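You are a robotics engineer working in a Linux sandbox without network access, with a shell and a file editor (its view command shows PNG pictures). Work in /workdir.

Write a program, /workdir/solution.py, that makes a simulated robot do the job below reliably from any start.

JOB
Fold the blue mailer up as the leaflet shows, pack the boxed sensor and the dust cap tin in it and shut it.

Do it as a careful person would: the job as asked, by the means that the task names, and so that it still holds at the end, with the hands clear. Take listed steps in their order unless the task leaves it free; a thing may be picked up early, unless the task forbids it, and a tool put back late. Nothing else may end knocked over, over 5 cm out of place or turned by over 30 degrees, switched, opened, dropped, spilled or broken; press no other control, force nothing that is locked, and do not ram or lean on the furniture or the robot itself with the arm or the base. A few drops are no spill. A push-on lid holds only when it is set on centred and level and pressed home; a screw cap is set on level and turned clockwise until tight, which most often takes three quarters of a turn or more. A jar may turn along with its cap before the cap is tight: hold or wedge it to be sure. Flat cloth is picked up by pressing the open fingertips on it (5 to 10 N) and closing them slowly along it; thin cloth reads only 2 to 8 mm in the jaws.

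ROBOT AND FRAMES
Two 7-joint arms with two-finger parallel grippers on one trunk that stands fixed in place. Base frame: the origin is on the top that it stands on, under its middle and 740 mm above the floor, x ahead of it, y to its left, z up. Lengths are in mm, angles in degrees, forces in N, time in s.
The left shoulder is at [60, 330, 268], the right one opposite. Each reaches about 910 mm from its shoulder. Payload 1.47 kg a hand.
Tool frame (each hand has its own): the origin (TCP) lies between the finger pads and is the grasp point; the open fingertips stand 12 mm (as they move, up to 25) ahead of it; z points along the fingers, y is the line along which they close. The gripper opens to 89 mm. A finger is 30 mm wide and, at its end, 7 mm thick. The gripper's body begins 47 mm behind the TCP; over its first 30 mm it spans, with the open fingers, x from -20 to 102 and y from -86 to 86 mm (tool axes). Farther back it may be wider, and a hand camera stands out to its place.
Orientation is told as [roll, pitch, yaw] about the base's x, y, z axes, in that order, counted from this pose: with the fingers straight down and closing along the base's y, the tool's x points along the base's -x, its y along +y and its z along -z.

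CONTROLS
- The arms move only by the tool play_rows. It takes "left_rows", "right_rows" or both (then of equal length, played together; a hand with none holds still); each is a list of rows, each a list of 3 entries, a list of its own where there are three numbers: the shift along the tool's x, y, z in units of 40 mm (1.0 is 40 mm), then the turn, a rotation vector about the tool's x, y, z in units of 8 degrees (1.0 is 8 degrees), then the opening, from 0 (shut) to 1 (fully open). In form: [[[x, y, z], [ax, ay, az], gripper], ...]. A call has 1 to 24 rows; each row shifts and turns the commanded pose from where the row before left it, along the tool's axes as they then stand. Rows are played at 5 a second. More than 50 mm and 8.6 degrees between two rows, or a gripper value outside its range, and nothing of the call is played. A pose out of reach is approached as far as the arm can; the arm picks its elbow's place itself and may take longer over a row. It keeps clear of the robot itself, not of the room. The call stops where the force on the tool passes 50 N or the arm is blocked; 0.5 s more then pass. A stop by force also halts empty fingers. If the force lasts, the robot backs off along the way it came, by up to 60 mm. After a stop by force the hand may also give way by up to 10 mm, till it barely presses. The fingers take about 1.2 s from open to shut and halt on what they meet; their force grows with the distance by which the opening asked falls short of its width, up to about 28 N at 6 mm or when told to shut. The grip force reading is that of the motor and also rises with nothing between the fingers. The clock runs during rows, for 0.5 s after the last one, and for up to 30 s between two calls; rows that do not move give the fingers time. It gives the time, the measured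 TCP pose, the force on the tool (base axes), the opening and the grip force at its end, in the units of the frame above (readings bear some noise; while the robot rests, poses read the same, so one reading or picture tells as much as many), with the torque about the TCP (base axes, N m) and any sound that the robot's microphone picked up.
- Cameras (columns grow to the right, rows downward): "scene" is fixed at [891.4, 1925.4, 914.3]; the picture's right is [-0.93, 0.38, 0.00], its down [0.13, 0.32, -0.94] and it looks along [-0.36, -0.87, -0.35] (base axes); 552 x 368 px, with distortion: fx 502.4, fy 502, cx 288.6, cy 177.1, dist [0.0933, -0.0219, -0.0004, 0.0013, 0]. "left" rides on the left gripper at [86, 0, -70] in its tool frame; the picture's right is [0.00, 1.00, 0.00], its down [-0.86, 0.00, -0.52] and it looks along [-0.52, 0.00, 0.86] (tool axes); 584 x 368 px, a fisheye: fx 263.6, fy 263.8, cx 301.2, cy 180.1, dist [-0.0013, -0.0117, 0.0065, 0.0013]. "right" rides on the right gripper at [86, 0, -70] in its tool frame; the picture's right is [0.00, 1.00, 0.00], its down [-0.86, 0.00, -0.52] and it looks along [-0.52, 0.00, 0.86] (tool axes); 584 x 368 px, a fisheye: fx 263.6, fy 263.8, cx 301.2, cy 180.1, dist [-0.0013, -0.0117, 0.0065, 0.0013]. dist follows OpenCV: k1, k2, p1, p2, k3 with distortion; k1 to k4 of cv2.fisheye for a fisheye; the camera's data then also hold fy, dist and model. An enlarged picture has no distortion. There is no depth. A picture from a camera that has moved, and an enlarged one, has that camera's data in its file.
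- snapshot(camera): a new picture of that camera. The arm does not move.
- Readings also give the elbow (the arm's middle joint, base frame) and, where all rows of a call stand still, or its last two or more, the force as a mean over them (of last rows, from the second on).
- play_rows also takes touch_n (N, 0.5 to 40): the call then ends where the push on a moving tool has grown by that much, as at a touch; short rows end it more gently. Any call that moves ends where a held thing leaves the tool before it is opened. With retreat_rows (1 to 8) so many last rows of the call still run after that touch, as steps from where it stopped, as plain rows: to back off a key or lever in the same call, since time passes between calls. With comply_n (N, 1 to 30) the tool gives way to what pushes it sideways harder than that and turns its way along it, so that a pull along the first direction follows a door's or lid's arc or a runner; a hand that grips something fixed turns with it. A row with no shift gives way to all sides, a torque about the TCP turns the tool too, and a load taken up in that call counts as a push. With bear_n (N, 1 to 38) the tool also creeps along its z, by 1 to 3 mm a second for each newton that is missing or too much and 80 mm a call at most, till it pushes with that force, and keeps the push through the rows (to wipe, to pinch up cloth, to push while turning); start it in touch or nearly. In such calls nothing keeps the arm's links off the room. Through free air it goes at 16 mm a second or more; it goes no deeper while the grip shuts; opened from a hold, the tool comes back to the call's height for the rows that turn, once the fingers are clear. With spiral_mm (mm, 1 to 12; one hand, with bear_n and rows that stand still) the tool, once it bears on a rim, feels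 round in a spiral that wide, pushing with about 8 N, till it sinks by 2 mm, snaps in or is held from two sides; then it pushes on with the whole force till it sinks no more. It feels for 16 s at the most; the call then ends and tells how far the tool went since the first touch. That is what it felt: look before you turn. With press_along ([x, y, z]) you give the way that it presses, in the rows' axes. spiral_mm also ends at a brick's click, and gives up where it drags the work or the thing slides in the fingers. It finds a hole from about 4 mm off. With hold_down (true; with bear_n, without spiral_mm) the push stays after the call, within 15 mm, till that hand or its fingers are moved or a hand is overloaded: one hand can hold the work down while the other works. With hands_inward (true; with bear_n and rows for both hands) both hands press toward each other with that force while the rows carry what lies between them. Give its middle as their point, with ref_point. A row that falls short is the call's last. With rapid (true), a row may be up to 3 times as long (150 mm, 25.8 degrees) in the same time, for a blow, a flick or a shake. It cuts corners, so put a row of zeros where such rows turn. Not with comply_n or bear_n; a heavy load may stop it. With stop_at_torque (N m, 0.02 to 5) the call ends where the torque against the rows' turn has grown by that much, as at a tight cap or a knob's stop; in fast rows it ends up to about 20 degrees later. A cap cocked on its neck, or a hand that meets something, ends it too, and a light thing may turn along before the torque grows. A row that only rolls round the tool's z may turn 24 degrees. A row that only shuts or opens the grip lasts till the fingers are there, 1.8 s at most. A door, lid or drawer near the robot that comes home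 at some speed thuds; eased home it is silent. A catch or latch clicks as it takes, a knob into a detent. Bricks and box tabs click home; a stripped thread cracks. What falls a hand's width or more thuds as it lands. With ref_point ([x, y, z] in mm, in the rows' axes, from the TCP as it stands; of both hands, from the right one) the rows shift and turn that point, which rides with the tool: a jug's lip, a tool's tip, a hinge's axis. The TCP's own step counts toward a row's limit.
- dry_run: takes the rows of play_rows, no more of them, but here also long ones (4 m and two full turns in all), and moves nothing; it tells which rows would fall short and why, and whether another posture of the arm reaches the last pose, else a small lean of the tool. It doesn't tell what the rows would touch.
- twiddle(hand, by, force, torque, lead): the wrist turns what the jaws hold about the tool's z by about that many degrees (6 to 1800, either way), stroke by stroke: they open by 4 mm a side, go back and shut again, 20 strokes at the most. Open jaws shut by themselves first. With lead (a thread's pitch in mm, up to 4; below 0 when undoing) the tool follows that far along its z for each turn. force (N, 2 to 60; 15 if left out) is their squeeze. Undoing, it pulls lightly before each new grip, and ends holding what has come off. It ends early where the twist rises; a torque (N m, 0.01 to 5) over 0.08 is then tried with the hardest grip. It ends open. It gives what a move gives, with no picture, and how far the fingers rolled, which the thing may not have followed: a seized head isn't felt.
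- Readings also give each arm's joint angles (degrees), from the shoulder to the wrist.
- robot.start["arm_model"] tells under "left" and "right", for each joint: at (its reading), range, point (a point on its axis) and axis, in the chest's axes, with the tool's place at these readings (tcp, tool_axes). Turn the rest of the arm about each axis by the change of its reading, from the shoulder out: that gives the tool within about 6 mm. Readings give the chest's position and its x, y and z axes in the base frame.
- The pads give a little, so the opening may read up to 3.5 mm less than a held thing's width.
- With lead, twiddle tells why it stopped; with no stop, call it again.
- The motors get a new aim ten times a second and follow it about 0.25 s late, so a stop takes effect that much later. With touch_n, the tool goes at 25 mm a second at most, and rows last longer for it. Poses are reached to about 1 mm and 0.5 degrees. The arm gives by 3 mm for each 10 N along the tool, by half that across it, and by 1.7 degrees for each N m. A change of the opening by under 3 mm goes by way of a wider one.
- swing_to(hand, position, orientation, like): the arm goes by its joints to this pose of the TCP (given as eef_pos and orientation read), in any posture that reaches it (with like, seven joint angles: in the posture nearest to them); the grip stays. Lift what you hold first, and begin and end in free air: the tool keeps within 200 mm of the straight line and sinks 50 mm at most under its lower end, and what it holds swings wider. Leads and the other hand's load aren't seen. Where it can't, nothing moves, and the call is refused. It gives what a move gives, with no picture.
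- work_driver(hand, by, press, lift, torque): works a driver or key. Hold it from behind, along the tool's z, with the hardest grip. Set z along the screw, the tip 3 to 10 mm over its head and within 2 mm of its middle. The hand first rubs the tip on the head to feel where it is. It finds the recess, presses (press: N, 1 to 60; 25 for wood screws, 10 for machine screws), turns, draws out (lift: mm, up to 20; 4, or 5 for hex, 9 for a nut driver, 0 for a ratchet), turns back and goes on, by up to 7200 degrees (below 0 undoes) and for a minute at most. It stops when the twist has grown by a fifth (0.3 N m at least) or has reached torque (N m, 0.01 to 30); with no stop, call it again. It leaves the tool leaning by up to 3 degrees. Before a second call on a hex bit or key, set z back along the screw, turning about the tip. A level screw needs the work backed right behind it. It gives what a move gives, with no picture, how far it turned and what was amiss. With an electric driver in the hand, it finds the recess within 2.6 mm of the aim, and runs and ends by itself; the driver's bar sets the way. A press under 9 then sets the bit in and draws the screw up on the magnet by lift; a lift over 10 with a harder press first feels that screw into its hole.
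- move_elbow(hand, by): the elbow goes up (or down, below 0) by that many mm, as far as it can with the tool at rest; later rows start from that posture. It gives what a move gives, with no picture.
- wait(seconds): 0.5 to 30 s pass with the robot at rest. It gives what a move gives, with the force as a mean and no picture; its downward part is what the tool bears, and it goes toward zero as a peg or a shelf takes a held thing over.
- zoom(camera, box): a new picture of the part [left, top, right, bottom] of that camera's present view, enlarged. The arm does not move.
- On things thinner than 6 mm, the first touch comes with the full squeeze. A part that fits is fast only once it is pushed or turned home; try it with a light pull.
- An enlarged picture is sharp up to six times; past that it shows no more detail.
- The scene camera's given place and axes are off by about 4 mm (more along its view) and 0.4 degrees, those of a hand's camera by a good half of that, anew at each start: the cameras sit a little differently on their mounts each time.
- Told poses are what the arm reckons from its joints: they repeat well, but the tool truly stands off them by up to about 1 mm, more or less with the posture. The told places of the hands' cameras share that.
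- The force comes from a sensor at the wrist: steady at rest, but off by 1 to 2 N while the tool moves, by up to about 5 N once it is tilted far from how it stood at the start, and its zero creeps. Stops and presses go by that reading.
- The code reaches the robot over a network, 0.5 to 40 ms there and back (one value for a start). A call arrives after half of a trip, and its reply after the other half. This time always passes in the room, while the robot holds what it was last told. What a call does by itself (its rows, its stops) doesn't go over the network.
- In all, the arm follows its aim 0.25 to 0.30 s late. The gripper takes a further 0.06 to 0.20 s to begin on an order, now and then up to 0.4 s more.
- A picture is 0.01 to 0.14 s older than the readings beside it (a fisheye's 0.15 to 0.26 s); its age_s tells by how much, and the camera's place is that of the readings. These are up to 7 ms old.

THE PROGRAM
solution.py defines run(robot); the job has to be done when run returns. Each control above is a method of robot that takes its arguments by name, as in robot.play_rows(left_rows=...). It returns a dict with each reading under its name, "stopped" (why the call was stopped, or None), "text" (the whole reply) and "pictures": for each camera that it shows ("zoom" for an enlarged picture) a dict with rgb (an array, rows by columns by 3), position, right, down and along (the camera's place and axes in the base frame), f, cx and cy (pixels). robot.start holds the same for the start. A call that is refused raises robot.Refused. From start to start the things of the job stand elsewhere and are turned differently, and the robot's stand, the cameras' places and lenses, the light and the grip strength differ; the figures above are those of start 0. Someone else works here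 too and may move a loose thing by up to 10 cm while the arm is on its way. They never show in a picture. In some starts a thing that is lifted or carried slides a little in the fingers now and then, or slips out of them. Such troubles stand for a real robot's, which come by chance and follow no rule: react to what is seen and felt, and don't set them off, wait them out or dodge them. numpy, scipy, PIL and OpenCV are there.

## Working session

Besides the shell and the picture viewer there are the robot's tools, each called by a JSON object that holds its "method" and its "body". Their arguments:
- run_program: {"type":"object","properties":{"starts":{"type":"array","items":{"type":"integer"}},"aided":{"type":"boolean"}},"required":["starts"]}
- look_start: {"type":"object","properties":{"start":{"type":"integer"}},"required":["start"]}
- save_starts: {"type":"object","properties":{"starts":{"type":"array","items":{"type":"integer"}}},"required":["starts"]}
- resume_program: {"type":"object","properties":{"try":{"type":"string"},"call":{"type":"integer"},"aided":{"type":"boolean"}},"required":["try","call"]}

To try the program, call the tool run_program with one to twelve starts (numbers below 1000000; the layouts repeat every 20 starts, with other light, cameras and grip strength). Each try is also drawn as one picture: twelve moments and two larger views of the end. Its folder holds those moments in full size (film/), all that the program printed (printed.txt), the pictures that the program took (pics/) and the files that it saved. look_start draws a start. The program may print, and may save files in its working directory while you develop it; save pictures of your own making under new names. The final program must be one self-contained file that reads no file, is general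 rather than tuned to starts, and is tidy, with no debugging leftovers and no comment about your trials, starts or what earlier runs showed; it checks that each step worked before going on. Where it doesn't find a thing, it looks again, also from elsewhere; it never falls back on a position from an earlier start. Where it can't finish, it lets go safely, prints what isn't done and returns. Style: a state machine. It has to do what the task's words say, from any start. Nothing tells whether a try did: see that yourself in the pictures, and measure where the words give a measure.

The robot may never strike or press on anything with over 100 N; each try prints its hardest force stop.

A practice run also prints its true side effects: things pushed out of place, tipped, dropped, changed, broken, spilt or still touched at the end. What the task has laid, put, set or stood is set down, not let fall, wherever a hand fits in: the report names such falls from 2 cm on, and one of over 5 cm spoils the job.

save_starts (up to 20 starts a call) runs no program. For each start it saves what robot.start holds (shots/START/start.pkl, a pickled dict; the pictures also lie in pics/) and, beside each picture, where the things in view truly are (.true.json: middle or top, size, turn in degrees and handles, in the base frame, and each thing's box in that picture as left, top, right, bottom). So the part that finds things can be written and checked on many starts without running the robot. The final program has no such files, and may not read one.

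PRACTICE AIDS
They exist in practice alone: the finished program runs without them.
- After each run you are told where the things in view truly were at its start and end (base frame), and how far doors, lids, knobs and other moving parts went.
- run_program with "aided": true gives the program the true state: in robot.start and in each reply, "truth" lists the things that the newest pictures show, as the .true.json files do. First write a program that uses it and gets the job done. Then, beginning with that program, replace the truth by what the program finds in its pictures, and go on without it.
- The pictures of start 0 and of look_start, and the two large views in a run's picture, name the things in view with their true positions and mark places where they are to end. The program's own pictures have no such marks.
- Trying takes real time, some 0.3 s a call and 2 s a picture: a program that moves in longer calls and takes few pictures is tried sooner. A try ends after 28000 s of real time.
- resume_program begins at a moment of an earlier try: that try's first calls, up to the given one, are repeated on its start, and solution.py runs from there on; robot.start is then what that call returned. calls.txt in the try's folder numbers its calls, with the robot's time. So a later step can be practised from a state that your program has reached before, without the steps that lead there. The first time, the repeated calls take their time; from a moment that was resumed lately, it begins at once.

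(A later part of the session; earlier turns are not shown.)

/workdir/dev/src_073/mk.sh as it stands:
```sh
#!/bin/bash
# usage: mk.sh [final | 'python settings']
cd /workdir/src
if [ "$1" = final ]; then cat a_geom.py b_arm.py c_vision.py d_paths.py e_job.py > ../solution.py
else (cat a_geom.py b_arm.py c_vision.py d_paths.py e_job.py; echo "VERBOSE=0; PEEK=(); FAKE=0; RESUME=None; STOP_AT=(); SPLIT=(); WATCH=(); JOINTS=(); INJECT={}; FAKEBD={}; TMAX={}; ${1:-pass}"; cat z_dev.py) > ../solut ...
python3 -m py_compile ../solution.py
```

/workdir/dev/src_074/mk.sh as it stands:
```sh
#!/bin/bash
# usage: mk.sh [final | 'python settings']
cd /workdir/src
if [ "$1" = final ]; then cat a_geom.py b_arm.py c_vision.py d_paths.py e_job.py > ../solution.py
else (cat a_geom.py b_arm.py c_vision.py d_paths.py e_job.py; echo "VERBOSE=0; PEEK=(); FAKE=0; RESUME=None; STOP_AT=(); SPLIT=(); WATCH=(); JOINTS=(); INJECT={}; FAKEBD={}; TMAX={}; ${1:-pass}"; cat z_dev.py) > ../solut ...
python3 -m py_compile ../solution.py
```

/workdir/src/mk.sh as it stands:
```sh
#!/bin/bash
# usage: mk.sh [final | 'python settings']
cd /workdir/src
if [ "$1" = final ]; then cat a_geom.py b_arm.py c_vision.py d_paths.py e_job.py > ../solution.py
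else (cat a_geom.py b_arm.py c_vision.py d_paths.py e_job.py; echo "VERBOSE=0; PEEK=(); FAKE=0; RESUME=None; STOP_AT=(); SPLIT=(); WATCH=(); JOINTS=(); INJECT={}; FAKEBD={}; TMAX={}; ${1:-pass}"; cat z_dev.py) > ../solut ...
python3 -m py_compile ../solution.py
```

```bash
cd /workdir; cat src/e_job.py
```

```text
# ---------------------------------------------------------------- the job

# Where the mailer is worked on, which hand holds its front wall there, and how.
Station = namedtuple("Station", "place holder grip")
# A piece of work and what it asks of a station. `usual` is the station on an open table, and
# `holds` are the holders and grips that would do. `folds` are the shapes that the mailer takes.
# The free hand must manage one path of each list in `work`, the holder one of each in `after`,
# and the holder must be able to turn the front wall to the angle `bend`.
Task = namedtuple("Task", "name usual holds folds work after bend", defaults=[90])
SIDES = ("left", "right")


def front_wall_task():
    usual = Station(vec(260, 80, 100), "left", Grip(0, 1))
    lifts = [front_lift_path(x, camera) for x, camera in product((30, -30), (-1, 1))]
    holds = [floor_press_path(0, azimuth, camera) for azimuth, camera in product((25, 90, 155), (-1, 1))]
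    folds = [{"front": angle} for angle in (0, 20, 90)]
    return Task("front wall", usual, list(product(SIDES, [usual.grip])), folds, [lifts], [holds])


def back_wall_task():
    usual, spare = Station(vec(298, 100, 184), "left", Grip(-40, -1)), Grip(55, -1)
    folds = [{"front": 90, "outer-": 20, "back": angle} for angle in (10, 45, 90, 145)]
    lever = [under_lid(0, 100)] + [under_lid(a) for a in range(0, 131, 26)] + sum(back_wall_push()[:2], [])
    return Task("back wall", usual, list(product(SIDES, (usual.grip, spare))), folds, [[lever]],
                [[path[1:] for path in floor_hold_paths(spare)], flap_hold_paths()])


def set_task(usual):
    holds = [(side, Grip(x, camera)) for side, x, camera in product(SIDES, (-40, 40), (-1, 1))]
    return Task("set", usual, holds, [{"front": 90}], [], [], 146)


def side_task(side):
    usual = Station(vec(260, -30 * side, 90 - 20 * side), SIDES[side > 0], Grip(-55 * side, -side))
    work = sum([*ear_path(side, 1), *ear_path(side, -1), back_wall_nudge(side)[0], *side_wall_paths(side)], [])
    return Task(f"side {side}", usual, list(product(SIDES, [usual.grip])), [{"outer" + suffix(side): 20}], [[work]], [])


def lid_task(side):
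    usual = Station(vec(270, -80 * side, 90 - 30 * side), SIDES[side > 0], Grip(0, -side))
    work = sum(wing_path(side) + (tuck_path(side) if side < 0 else ()), [])
    return Task(f"lid {side}", usual, list(product(SIDES, [usual.grip])), [{}], [[work]], [])


def pack_task(usual):
    inside = [Pose(vec(x, 0, z), nodding(FRONT, 8), 78) for x, z in ((-37, 150), (-17, 8), (29, 8), (29, 150))]
    return Task("pack", usual, [("right", usual.grip)], [{}], [], [[inside]])


def shut_task(usual):
    closing = sum(shut_paths(0), [])
    return Task("shut", usual, list(product(SIDES, [usual.grip])), [{}], [[backstop_path()]], [[closing]])


FRONT_WALL_TASK, BACK_WALL_TASK = front_wall_task(), back_wall_task()
SET_TASK = set_task(BACK_WALL_TASK.usual)
SIDE_TASKS = {side: side_task(side) for side in (-1, 1)}
LID_TASKS = {side: lid_task(side) for side in (-1, 1)}
PACK_TASK, SHUT_TASK = pack_task(SIDE_TASKS[1].usual), shut_task(LID_TASKS[-1].usual)
PARKING = {SENSOR.name: vec(295, -280), TIN.name: vec(290, -370)}
ASIDE = -278              # the y beyond which an item is out of the mailer's way
HANDOVER = vec(260, 80)   # within reach of both hands
POST_FRONT = 60           # the x behind which the post is in the arms' way
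FAR_ACROSS = 200          # how far a hand may be on the other one's side without their arms meeting
LANE = 210                # the x along which a hand passes between the post and the leaflet
SENSOR_SPOT, TIN_SPOT = vec(-37, 0), vec(29, 1)
GOOD_SCORE, FAIR_SCORE = 15, 2
HOLD_FORCE, LIGHT_HOLD_FORCE, DRAG_FORCE = 27, 16, 8
SIDE_CREASES = ("outer", "top", "inner")

Hold = namedtuple("Hold", "hand grip place")
# Where an item is carried: the tool's axes there, the way, how high it is lifted and where it lands.
Goal = namedtuple("Goal", "rot way lift floor")


def partner(item):
    return TIN if item is SENSOR else SENSOR


class Workbench:
    """Both hands, what they know of the things, and the skills that several steps share."""

    def __init__(self, robot):
        self.session = Session(robot)
        self.left, self.right = self.hands = Hand(self.session, "left"), Hand(self.session, "right")
        self.left.other, self.right.other = self.right, self.left
        self.mailer = self.table = self.bare = self.hold = None
        self.items, self.stations, self.clicks_before = {}, {}, {}
        self.views = []
        self.front_rest = 50
        self.retry = 0

    # ---- moving

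    @property
    def clear_height(self):
        return 350 if self.mailer is None else max(130, self.mailer.outline()[:, 2].max() + 80)

    @property
    def backdrop(self):
        return self.left.backdrop

    def is_holding(self, hand):
        return self.hold is not None and self.hold.hand is hand

    def stand_back(self, hand, path=()):
        """Takes the hand out to its side, clear of the path, where its camera overlooks the table."""
        for x, y in ((290, 480), (160, 630)):
            rest = Pose(vec(x, y * hand.sign, 340), upright((cos(20), sin(20) * hand.sign, 0)), FULL_GAP)
            if all(np.hypot(*(pose.tip - pose.rot[:, 2] * back - rest.tip)[:2]) > 260
                   for pose in path for back in (0, WRIST)):
                break
        if np.linalg.norm(hand.pose.tip - rest.tip) > 10:
            hand.travel([rest], self.clear_height)

    def go(self, hand, path):
        """Brings the hand to the start of the path; the other one makes room unless it holds."""
        if not self.is_holding(hand.other):
            self.stand_back(hand.other, path)
        hand.travel(path, self.clear_height)

    def approach(self, hand, path):
        """Like go, but a hand that is already near goes straight."""
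        if np.linalg.norm(hand.pose.tip - path[0].tip) < 130:
            hand.move(path[:1])
        else:
            self.go(hand, path)

    def withdraw(self):
        """Opens the hands a little and draws them back and up, wherever they are."""
        if self.hold:
            self.hold = None
            self.mailer.expect("front", self.front_rest, 15)
        for hand in self.hands:
            hand.take_readings()
            if hand.pose.tip[2] > self.clear_height - 10:
                continue
            away = unit((hand.pose.tip - hand.rot[:, 2] * 100 - to_base(self.mailer.place, (0, 30, 0))) * (1, 1, 0))
            try:
                hand.grip(min(FULL_GAP, hand.measured.gap + 16) if hand.measured.gap > 1.5 else 0)
                out = backed_off(hand.pose, 45)
                hand.move([out, shifted(out, away * 50 + UP * 40)])
            except Trouble:
                continue

    # ---- looking

    def snap(self, hands=None):
        self.session.wait(0.5)
        self.views = [View(hand, self.session.call("snapshot", camera=hand.side)["pictures"][hand.side])
                      for hand in hands or self.hands]
        return self.views

    def look(self, moved=8, tolerance=2.0):
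        """Fits the mailer to both cameras' present views. False if they don't pin it down."""
        views = self.snap()
        for spread in (moved, 30, 70):
            fit = fit_mailer(views, self.mailer.shape, np.r_[spread, spread, spread / 3, self.mailer.slack])
            if fit.agreement > 0.55:
                self.mailer.shape = fit.shape
                return fit.doubt[:2].max() < tolerance
        return False

    def decide(self, guesses, moved=8):
        """Takes, of several guesses at some creases' angles, the one that explains the views best."""
        views = self.snap()
        for spread in (moved, 30, 70):
            fits = []
            for guess in guesses:
                self.mailer.expect_all(guess)
                fit = fit_mailer(views, self.mailer.shape, np.r_[spread, spread, spread / 3, self.mailer.slack])
                fits.append((fit.overlap, fit, self.mailer.slack.copy()))
            _, fit, slack = max(fits, key=first)
            if fit.agreement > 0.35:
                self.mailer.shape, self.mailer.slack = fit.shape, slack
                return
        raise Trouble("the mailer is not seen as it should be")

    def viewpoints(self, hand, azimuths, distance):
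        """Poses within reach from which the hand's camera sees the mailer, one for each azimuth."""
        middle = to_base(self.mailer.place, (0, 25, 0))
        for azimuth in azimuths:
            for aside in (0, 100, 200):
                pose = viewing(middle + vec(0, aside * hand.sign, 0), azimuth, distance)
                if hands_gap([pose], [hand.other.pose]) > 60 and hand.plan([pose], hand.other.posture).score > 12:
                    yield pose
                    break

    def free_hand(self):
        if self.hold:
            return self.hold.hand.other
        return min(self.hands, key=lambda hand: np.hypot(*(hand.pose.tip - self.mailer.place)[:2]))

    def inspect(self, moved=8, hand=None):
        """Looks at the mailer from close above its front, or else from other sides."""
        hand, front = hand or self.free_hand(), self.mailer.place[2] - 90
        if not self.is_holding(hand.other):
            self.stand_back(hand.other)
        for pose in self.viewpoints(hand, front + vec(0, 45, -45, 90, -90), self.clear_height + 100):
            self.go(hand, [pose])
            if self.look(moved):
                return
        if not self.look(moved):
            raise Trouble("the mailer is not seen as it should be")

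    def locate(self, moved=8):
        if not self.look(moved, tolerance=0.6):
            self.inspect(moved)

    def expect_unmoved(self, within=25):
        before = self.mailer.place
        self.look(4)
        if np.linalg.norm(self.mailer.place - before) > within:
            raise Trouble("the mailer has been moved")

    def overlooks(self):
        """Views of the whole table, each pair from another place."""
        for x, y in ((330, 260), (260, 170), (300, 420)):
            free = [hand for hand in self.hands if not self.is_holding(hand)]
            for hand in sorted(free, key=lambda hand: -hand.sign * hand.pose.tip[1], reverse=True):
                hand.travel([Pose(vec(x, y * hand.sign, 360), upright((1, 0, 0)), FULL_GAP)], 350)
            yield TableMap(self.snap())

    def look_ahead(self):
        """Finds out whether the robot faces the leaflet and the wall, or has them at its back."""
        for hand in sorted(self.hands, key=lambda hand: hand.sign * hand.pose.tip[1]):
            hand.travel([Pose(vec(280, 230 * hand.sign, 370), upright((-1, 0, 0)), FULL_GAP)], 370)
        table = TableMap(self.snap())
        leaflet, score = table.seek_leaflet()
        if score > 0.55:
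            self.left.backdrop = self.right.backdrop = Backdrop(leaflet, table.far_edge(leaflet[0] + LEAFLET[0]))

    def spot_item(self, item, table):
        place, score = table.seek_item(item)
        if score > 0.45:
            self.items[item.name] = place
        return score > 0.45

    def seek_item(self, item):
        if not (self.spot_item(item, TableMap(self.views))
                or any(self.spot_item(item, table) for table in self.overlooks())):
            raise Trouble(f"the {item.name} is nowhere to be seen")

    def refine_item(self, item, view):
        """Measures the item in a close view. False if it is not about where it was thought."""
        guess = self.items[item.name]
        on_card = np.linalg.norm(self.mailer.outline()[:, :2] - guess[:2], axis=1).min() < 15 or self.is_inside(item)
        place, share = fit_item(view, item, guess, CARD if on_card else 0)
        if share > 0.5:
            self.items[item.name] = place
        return share > 0.5

    def in_mailer(self, item):
        """The item's place in the mailer's frame."""
        place = self.items[item.name]
        return np.r_[to_local(self.mailer.place, (*place[:2], 0))[:2], place[2] - self.mailer.place[2]]

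    def is_inside(self, item):
        return (abs(self.in_mailer(item)[:2]) < vec(65, 40)).all()

    def item_distance(self, points):
        return min(np.linalg.norm(points[:, :2] - place[:2], axis=1).min() for place in self.items.values())

    # ---- sliding the flat blank

    def drag(self, goal):
        """One stroke of the open fingertips on the flat blank; it follows them most of the way."""
        start = self.mailer.place
        shift = (goal - start)[:2] * 130 / max(100, np.linalg.norm((goal - start)[:2]))
        end = start + np.r_[shift, np.clip(wrap(goal[2] - start[2]), -20, 20)]
        best = (FAIR_SCORE, None, None)
        spots = ((0, 0), (0, -70), (110, 0), (-110, 0), (0, 130))
        for spot, lean, hand, azimuth in product(spots, (0, 15), self.hands, range(0, 360, 90)):
            press = Pose(vec(*spot, CARD + lean / 4), nodding((cos(azimuth), sin(azimuth), 0), lean), 60)
            path = placed(start, [at_height(press, 50), shifted(press, UP * 4)]) + placed(end, [press])
            if min(pose.tip[0] for pose in path) > POST_FRONT:
                best = max(best, (hand.plan_from(path, self.clear_height).score, hand, path), key=first)
            if best[0] > GOOD_SCORE:
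                break
        _, hand, path = best
        if hand is None:
            return False
        self.go(hand, path)
        self.expect_unmoved()
        hand.move(path[1:2], rest=2)
        idle = hand.read("force")[2]
        stroke, done = subdivided(path[1:], 6, 2), 0
        with suppress(Trouble):
            for done, pose in enumerate(stroke, 1):
                hand.bear(DRAG_FORCE - (hand.read("force")[2] - idle))
                hand.move([at_height(pose, hand.pose.tip[2])], rest=2)
        hand.move([at_height(hand.pose, 20), at_height(hand.pose, 200)])
        self.mailer.shape[:3] = start + 0.75 * (end - start) * done / len(stroke)
        self.locate(30)
        return True

    def shove(self, places, edge, inward):
        """Pushes the flat blank through the places by its edge. False if no hand can."""
        for hand, azimuth in product(self.hands, range(0, 360, 90)):
            path = push_path(places, edge, inward, azimuth)
            tips = np.array([pose.tip for pose in path])
            if (tips[:, 0].min() > POST_FRONT and self.item_distance(tips) > 80 and hand.hand_room(path) > 8
                    and hand.plan_from(path, self.clear_height).score > 8):
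                break
        else:
            return False
        self.go(hand, path)
        self.expect_unmoved(8)
        hand.move(path[1:2], rest=2)
        hand.move(path[2:], step=10, turn=2.5, touch_n=15)
        self.mailer.shape[:3] = places[np.argmin(np.linalg.norm(tips[3:-1] - hand.pose.tip, axis=1))]
        hand.move([at_height(hand.pose, 200)])
        self.locate(30)
        return True

    def slide_toward(self, goal):
        """One stroke that brings the flat blank nearer. A push at its edge turns it better than a drag."""
< truncated lines 319-825 >
... back wall does not stay up")

    def start_back(self, lever, holder, later):
        """The holder tips the blank so that a finger gets under the lid, which is lifted part of the way."""
        grip, angle = self.hold.grip, max(0, self.mailer["back"] - 15)
        entry = [under_lid(angle, 100), under_lid(angle)]
        lift = [under_lid(a) for a in range(10, 71, 10) if a > angle]
        self.go(lever, self.mailer.path(entry + lift[:3] + later))
        tipping = [heeled(grip, 80, 17 * t, 11 * t, vec(60, 271, 0)) for t in (0, 0.3, 0.6, 1)[:1 if angle else 4]]
        self.move_hold(tipping, rest=2)
        if holder.measured.gap < 1.2:
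            raise Trouble("the front wall slipped out of the fingers")
        lever.move(self.mailer.path(entry[1:]), rest=1)
        self.move_hold(tipping[::-1])
        holder.grip(24, rest=0)
        self.hold = None
        self.mailer.expect("front", 84, 6)
        hold = max(map(self.mailer.path, floor_hold_paths(grip)),
                   key=lambda path: min(5, holder.follow([holder.pose] + path, holder.posture, None).score))
        holder.move(hold, rest=2)
        holder.bear(LIGHT_HOLD_FORCE)
        lever.move(self.mailer.path(lift), step=9, rest=2)
        lever.move(self.mailer.path([under_lid(a) for a in (55, 40, 28)]))
        self.mailer.expect("back", 35, 10)
        holder.move([shifted(holder.pose, UP * 20)])

    def fold_ears(self, side):
        hand, sign = self.bring_to(SIDE_TASKS[side]), suffix(side)
        paths = {"back ear" + sign: ear_path(side, 1), "front ear" + sign: ear_path(side, -1)}
        todo = [ear for ear in paths if self.mailer[ear] < 70]
        whole = [pose for ear in todo for part in paths[ear] for pose in part]
        self.go(hand, self.mailer.path(whole + sum(side_wall_paths(side), [])))
        for ear in todo:
            fold, back = map(self.mailer.path, paths[ear])
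            hand.move(fold[:2])
            hand.move(fold[2:], step=15)
            self.session.wait(4)
            hand.move(back, step=25)
            self.mailer.expect(ear, 90, 15)
        self.locate(3)
        if min(self.mailer[ear] for ear in paths) < 60:
            raise Trouble("an ear still stands out")

    def nudge_back(self, hand, way, push):
        """Sets the back wall upright; while it leans, its ear stands too high for the side wall."""
        hand.move(self.mailer.path(way))
        hand.move(self.mailer.path(push), step=12, rest=5)
        hand.move(self.mailer.path(way[::-1]), step=25)
        self.mailer.expect("back", 86, 4)

    def raise_side(self, hand, side, other_flat):
        """The holder tips the blank so that a finger gets under the side flap, which is then raised."""
        entry, rise, roll, tuck = map(self.mailer.path, side_wall_paths(side))
        self.approach(hand, entry + rise + roll + tuck)
        if other_flat:
            self.nudge_back(hand, *back_wall_nudge(side))
        hand.move(entry[:2])
        grip, (roll_by, pivot) = self.hold.grip, (7, 216) if other_flat else (6, 90)
        self.move_hold([heeled(grip, 90, -side * roll_by, 0, vec(-side * pivot, 0, 0))])
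        hand.move(entry[2:])
        self.move_hold([pinching(grip)])
        hand.move(rise, step=20)
        hand.move(roll, step=10, rest=3)
        return tuck

    def regain_side(self, hand, side, other_flat):
        """Takes up a side wall that has sprung back."""
        way, push = back_wall_nudge(side)
        regain, tuck = regain_path(side, np.clip(self.mailer["outer" + suffix(side)], 38, 55))
        self.go(hand, self.mailer.path((way[2:] + push if other_flat else []) + regain + tuck))
        if other_flat:
            self.nudge_back(hand, way[2:], push)
        hand.move(self.mailer.path(regain[:1]), rest=2)
        hand.move(self.mailer.path(regain[1:]), step=12)
        return self.mailer.path(tuck)

    def lock_side(self, side):
        """Raises a side wall, rolls its inner half over the ears and presses its tabs into the floor."""
        hand, sign = self.bring_to(SIDE_TASKS[side]), suffix(side)
        self.clicks_before.setdefault(side, self.session.clicks)
        flat, sprung, locked = ({crease + sign: (angle, slack) for crease, angle in zip(SIDE_CREASES, angles)}
                                for angles, slack in (((3, 0, 0), 3), ((50, 45, 58), 12), ((90, 91, 88), 3)))
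        take_up = self.raise_side if self.mailer["outer" + sign] < 25 else self.regain_side
        tuck = take_up(hand, side, self.mailer["outer" + suffix(-side)] < 45)
        self.mailer.expect_all(sprung)
        if hand.move(tuck, step=5, touch_n=14):
            raise Trouble("the side wall's inner half does not go down")
        self.seat_tabs(hand, side)
        if not self.tabs_home(side):
            self.decide([flat, sprung, locked])
            self.mailer.expect_all(sprung if self.mailer["outer" + sign] > 70 else {})
            raise Trouble("the side wall's tabs did not click home")
        self.mailer.expect_all(locked)
        self.mailer.expect_all({"front ear" + sign: (90, 0), "back ear" + sign: (90, 0)})
        self.front_rest = 89

    def tabs_home(self, side):
        """Only the clicks tell: a wall whose tabs stand beside their slots looks the same for a while."""
        return self.session.clicks - self.clicks_before[side] >= 2

    def seat_tabs(self, hand, side):
        """Squeezes the two halves of the wall together and presses on its top."""
        for lean in (8, 12, 16):
            for pose in self.mailer.path(squeeze_path(side, lean)):
                hand.move([pose], step=3, turn=1.5, rest=2)
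            if hand.measured.gap < 13:
                hand.press_down(15, rows=8)
                self.rock_wall(hand, side)
                break
        hand.grip(36, rest=1)
        hand.move([at_height(hand.pose, 80)])
        top = self.mailer.path([astride(side, 79, 80, 0)])[0]
        hand.move([top], rest=2)
        for force in (18, 28):
            hand.move([at_height(top, 68)])
            hand.press_down(force, rows=8)
            hand.move([at_height(top, 90)])
            hand.take_readings()
            if self.tabs_home(side):
                break
        hand.move([at_height(top, 130)])

    def rock_wall(self, hand, side):
        """Squeezes harder, and then rocks the wall outward, for tabs that have stuck short of their slots."""
        crease = to_base(self.mailer.place, (side * HALF_WIDTH, 0, CARD / 2))
        axis, squeezed = rot_z(self.mailer.place[2]) @ BACK * side, opened(hand.pose, 0)
        for angles in ((0,), (11, 3), (14, 3)):
            if not self.tabs_home(side):
                for angle in angles:
                    hand.move([swung(squeezed, turn_matrix(axis * angle), crease)], step=3, turn=1.5, rest=3)
                hand.press_down(15, rows=8)

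    def pack(self, item, spot, rot):
        """Sets the item down on the mailer's floor. Gives the hand that did it."""
        self.leave_at(PACK_TASK)
        self.locate()
        way = to_base(self.mailer.place, [(np.sign(self.in_mailer(item)[0]) * 170, -35, 0), (*spot, 0)])[:, :2]
        lane = [(LANE, self.items[item.name][1]), (LANE, way[0, 1])]
        hand, path = self.pick(item, [Goal(rot_z(self.mailer.place[2]) @ rot, [*detour, *way], lift, CARD)
                                      for lift, detour in product((76, 200), ([], lane))])
        hand.move(path[:-3], step=30)
        before = self.mailer.place
        self.look(4)
        above, down, free = self.mailer.path([Pose(to_local(before, p.tip), rot_z(-before[2]) @ p.rot, p.gap)
                                              for p in path[-3:]])
        if self.set_down(hand, item, above, down, free):
            self.items[item.name] = self.carried(item, path[0], down)
        return hand

    def look_inside(self, hand, item):
        """Measures the item from above the open mailer; raises Trouble if it is not in there."""
        x = self.in_mailer(item)[0] if self.is_inside(item) else 0
        self.approach(hand, self.mailer.path([Pose(vec(x, 0, 150), nodding(FRONT, 8), 78)]))
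        self.look(4)
        view = self.views[self.hands.index(hand)]
        if not self.refine_item(item, view):
            self.seek_item(item)
            self.refine_item(item, view)
        if not self.is_inside(item):
            raise Trouble(f"the {item.name} is not in the mailer")

    def pack_sensor(self):
        """The sensor is set down where the fingers fit beside it, and then pushed toward the -x wall."""
        rot = nodding(FRONT, 8)
        hand = self.free_hand() if self.is_inside(SENSOR) else self.pack(SENSOR, (-17, 0), rot)
        for _ in range(3):
            self.look_inside(hand, SENSOR)
            x = self.in_mailer(SENSOR)[0]
            if x < SENSOR_SPOT[0] + 4:
                return
            start, end = x + 43, SENSOR_SPOT[0] + 39
            path = self.mailer.path([Pose(vec(x, 0, z), rot, 0) for x, z in
                                     ((start, 100), (start, 11), (end, 11), (end + 8, 11), (end + 8, 100))])
            hand.move(path[:1], rest=2)
            hand.move(path[1:2])
            hand.move(path[2:3], step=8)
            hand.move(path[3:])
            self.items[SENSOR.name][:2] = to_base(self.mailer.place, (*SENSOR_SPOT, 0))[:2]
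        raise Trouble("the boxed sensor does not slide to its place")

    def pack_tin(self):
        if not self.is_inside(TIN):
            self.look_inside(self.pack(TIN, TIN_SPOT, nodding((1, -1, 0), 8)), TIN)

    def fold_wing(self, side):
        wing = "wing" + suffix(side)
        if self.mailer[wing] >= 85:
            return
        hand = self.bring_to(LID_TASKS[side])
        fold, back = map(self.mailer.path, wing_path(side))
        self.approach(hand, fold + back)
        hand.move(fold[:2])
        hand.move(fold[2:-1], step=12)
        hand.move(fold[-1:], rest=3)
        self.session.wait(5)
        hand.move(back, step=20)
        self.mailer.expect_all({wing: (93, 10), "back": (90, 3)})

    def fold_tuck(self):
        if self.mailer["tuck"] >= 35:
            return
        hand = self.bring_to(LID_TASKS[-1])
        fold, back = map(self.mailer.path, tuck_path(-1))
        self.go(hand, fold + back + self.mailer.path(sum(wing_path(-1), [])))
        hand.move(fold[:2])
        hand.move(fold[2:3], rest=2)
        if hand.measured.gap < 1.2:
            raise Trouble("the tuck flap is not between the fingers")
        hand.move(fold[3:], rest=4)
        hand.move(back)
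        self.mailer.expect_all({"tuck": (55, 10), "lid": (0, 5)})

    def check_flaps(self):
        """Gives the state that folds a flap again if that one would not go into the box."""
        if self.hold:
            self.stand_back(self.hold.hand.other)
        self.inspect(hand=self.leave_at(SHUT_TASK))
        for crease, least, state in (("wing+", 85, "fold the right wing"), ("tuck", 35, "fold the tuck flap"),
                                     ("wing-", 85, "fold the left wing")):
            if self.mailer[crease] < least:
                return state
        return None

    def measure_lid(self):
        """Looks from both sides, and takes the position of the lid that explains the views best."""
        for hand in self.hands:
            self.stand_back(hand)
        self.decide([{"lid": (lid, 10), "tuck": (tuck, 10 if lid < 60 else 0)}
                     for lid, tuck in ((90, 90), (72, 100), (45, 65), (20, 65), (0, 55))], moved=20)
        self.inspect()

    def shut(self):
        """One hand backs the box; the other guides the tuck flap in and presses the lid home."""
        hand = getattr(self, self.station(SHUT_TASK).holder)
        stop, lid = hand.other, self.mailer["lid"]
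        catch, swing, home = shut_paths(max(0, lid))
        if lid >= 62:
            catch, swing, home = [shifted(home[1], UP * 30)], home[1:2], home[2:]
        self.go(stop, self.mailer.path(backstop_path()))
        self.expect_unmoved()
        stop.move(self.mailer.path(backstop_path()[:2]))
        stop.move(self.mailer.path(backstop_path()[2:]), step=10)
        backed = self.mailer.shape[:3] = self.mailer.place + rot_z(self.mailer.place[2]) @ FRONT * 2
        overhead = at_height(catch[0], self.clear_height)
        hand.travel(self.mailer.path([overhead] + catch + swing + home), self.clear_height)
        self.expect_unmoved(8)
        self.mailer.shape[:3] = backed
        hand.move(self.mailer.path(catch[:1]))
        hand.move(self.mailer.path(catch), step=10, rest=2)
        if not hand.move(self.mailer.path(swing), step=15, turn=7.5, rest=2, touch_n=20):
            hand.move(self.mailer.path(home), step=10, touch_n=20)
            self.session.wait(15)
        hand.move([shifted(hand.pose, UP * 10)], step=3)
        hand.move([shifted(hand.pose, UP * 120)])
        stop.move(self.mailer.path(backstop_path()[1::-1]))
        self.measure_lid()
        if self.mailer["lid"] < 86:
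            raise Trouble("the lid does not stay shut")
        for hand in self.hands:
            self.stand_back(hand)


# Each state: the step that does it, that step's arguments, and the state that follows unless the
# step names another. A state whose step is in trouble is entered again.
STATES = {
    "find the things": (Job.survey, (), "make room"),
    "make room": (Job.clear_table, (), "raise the front wall"),
    "raise the front wall": (Job.raise_front, (), "set the front wall"),
    "set the front wall": (Job.set_front, (), "raise the back wall"),
    "raise the back wall": (Job.raise_back, (), "fold the left ears"),
    "fold the left ears": (Job.fold_ears, (-1,), "lock the left wall"),
    "lock the left wall": (Job.lock_side, (-1,), "fold the right ears"),
    "fold the right ears": (Job.fold_ears, (1,), "lock the right wall"),
    "lock the right wall": (Job.lock_side, (1,), "pack the sensor"),
    "pack the sensor": (Job.pack_sensor, (), "pack the tin"),
    "pack the tin": (Job.pack_tin, (), "fold the right wing"),
    "fold the right wing": (Job.fold_wing, (1,), "fold the tuck flap"),
    "fold the tuck flap": (Job.fold_tuck, (), "fold the left wing"),
    "fold the left wing": (Job.fold_wing, (-1,), "check the flaps"),
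    "check the flaps": (Job.check_flaps, (), "shut the lid"),
    "shut the lid": (Job.shut, (), None),
}
TRIES = 4


def work(job, state):
    entries = Counter()
    while state:
        entries[state] += 1
        if entries[state] > TRIES:
            job.withdraw()
            print("Not done: " + ", ".join(list(STATES)[list(STATES).index(state):]) + ".")
            return
        step, arguments, following = STATES[state]
        job.retry = entries[state] - 1
        try:
            state = step(job, *arguments) or following
        except (Trouble, job.session.robot.Refused) as trouble:
            print(f"Could not {state}: {trouble}.")
            job.withdraw()
    print("The mailer is folded, packed and shut.")


def run(robot):
    work(Job(robot), "find the things")
```

```bash
cd /workdir; sed -i 's/^TRIES = 4/TRIES = 5/' src/e_job.py; src/mk.sh pass; timeout 60 python3 dev/fake2.py 0 1 2>&1 | tail -8; src/mk.sh final; cp -r src dev/src_077; cp solution.py dev/final_077.py; wc solution.py
```

```text
b_arm:360: UserWarning: Gimbal lock detected. Setting third angle to zero since it is not possible to uniquely determine all angles.
#### start 0
The mailer is folded, packed and shut.
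t 642 calls 432 swings 17 warns 0 cpu 7
#### start 1
The mailer is folded, packed and shut.
t 663 calls 452 swings 16 warns 0 cpu 7
  2390  13450 113996 solution.py
```

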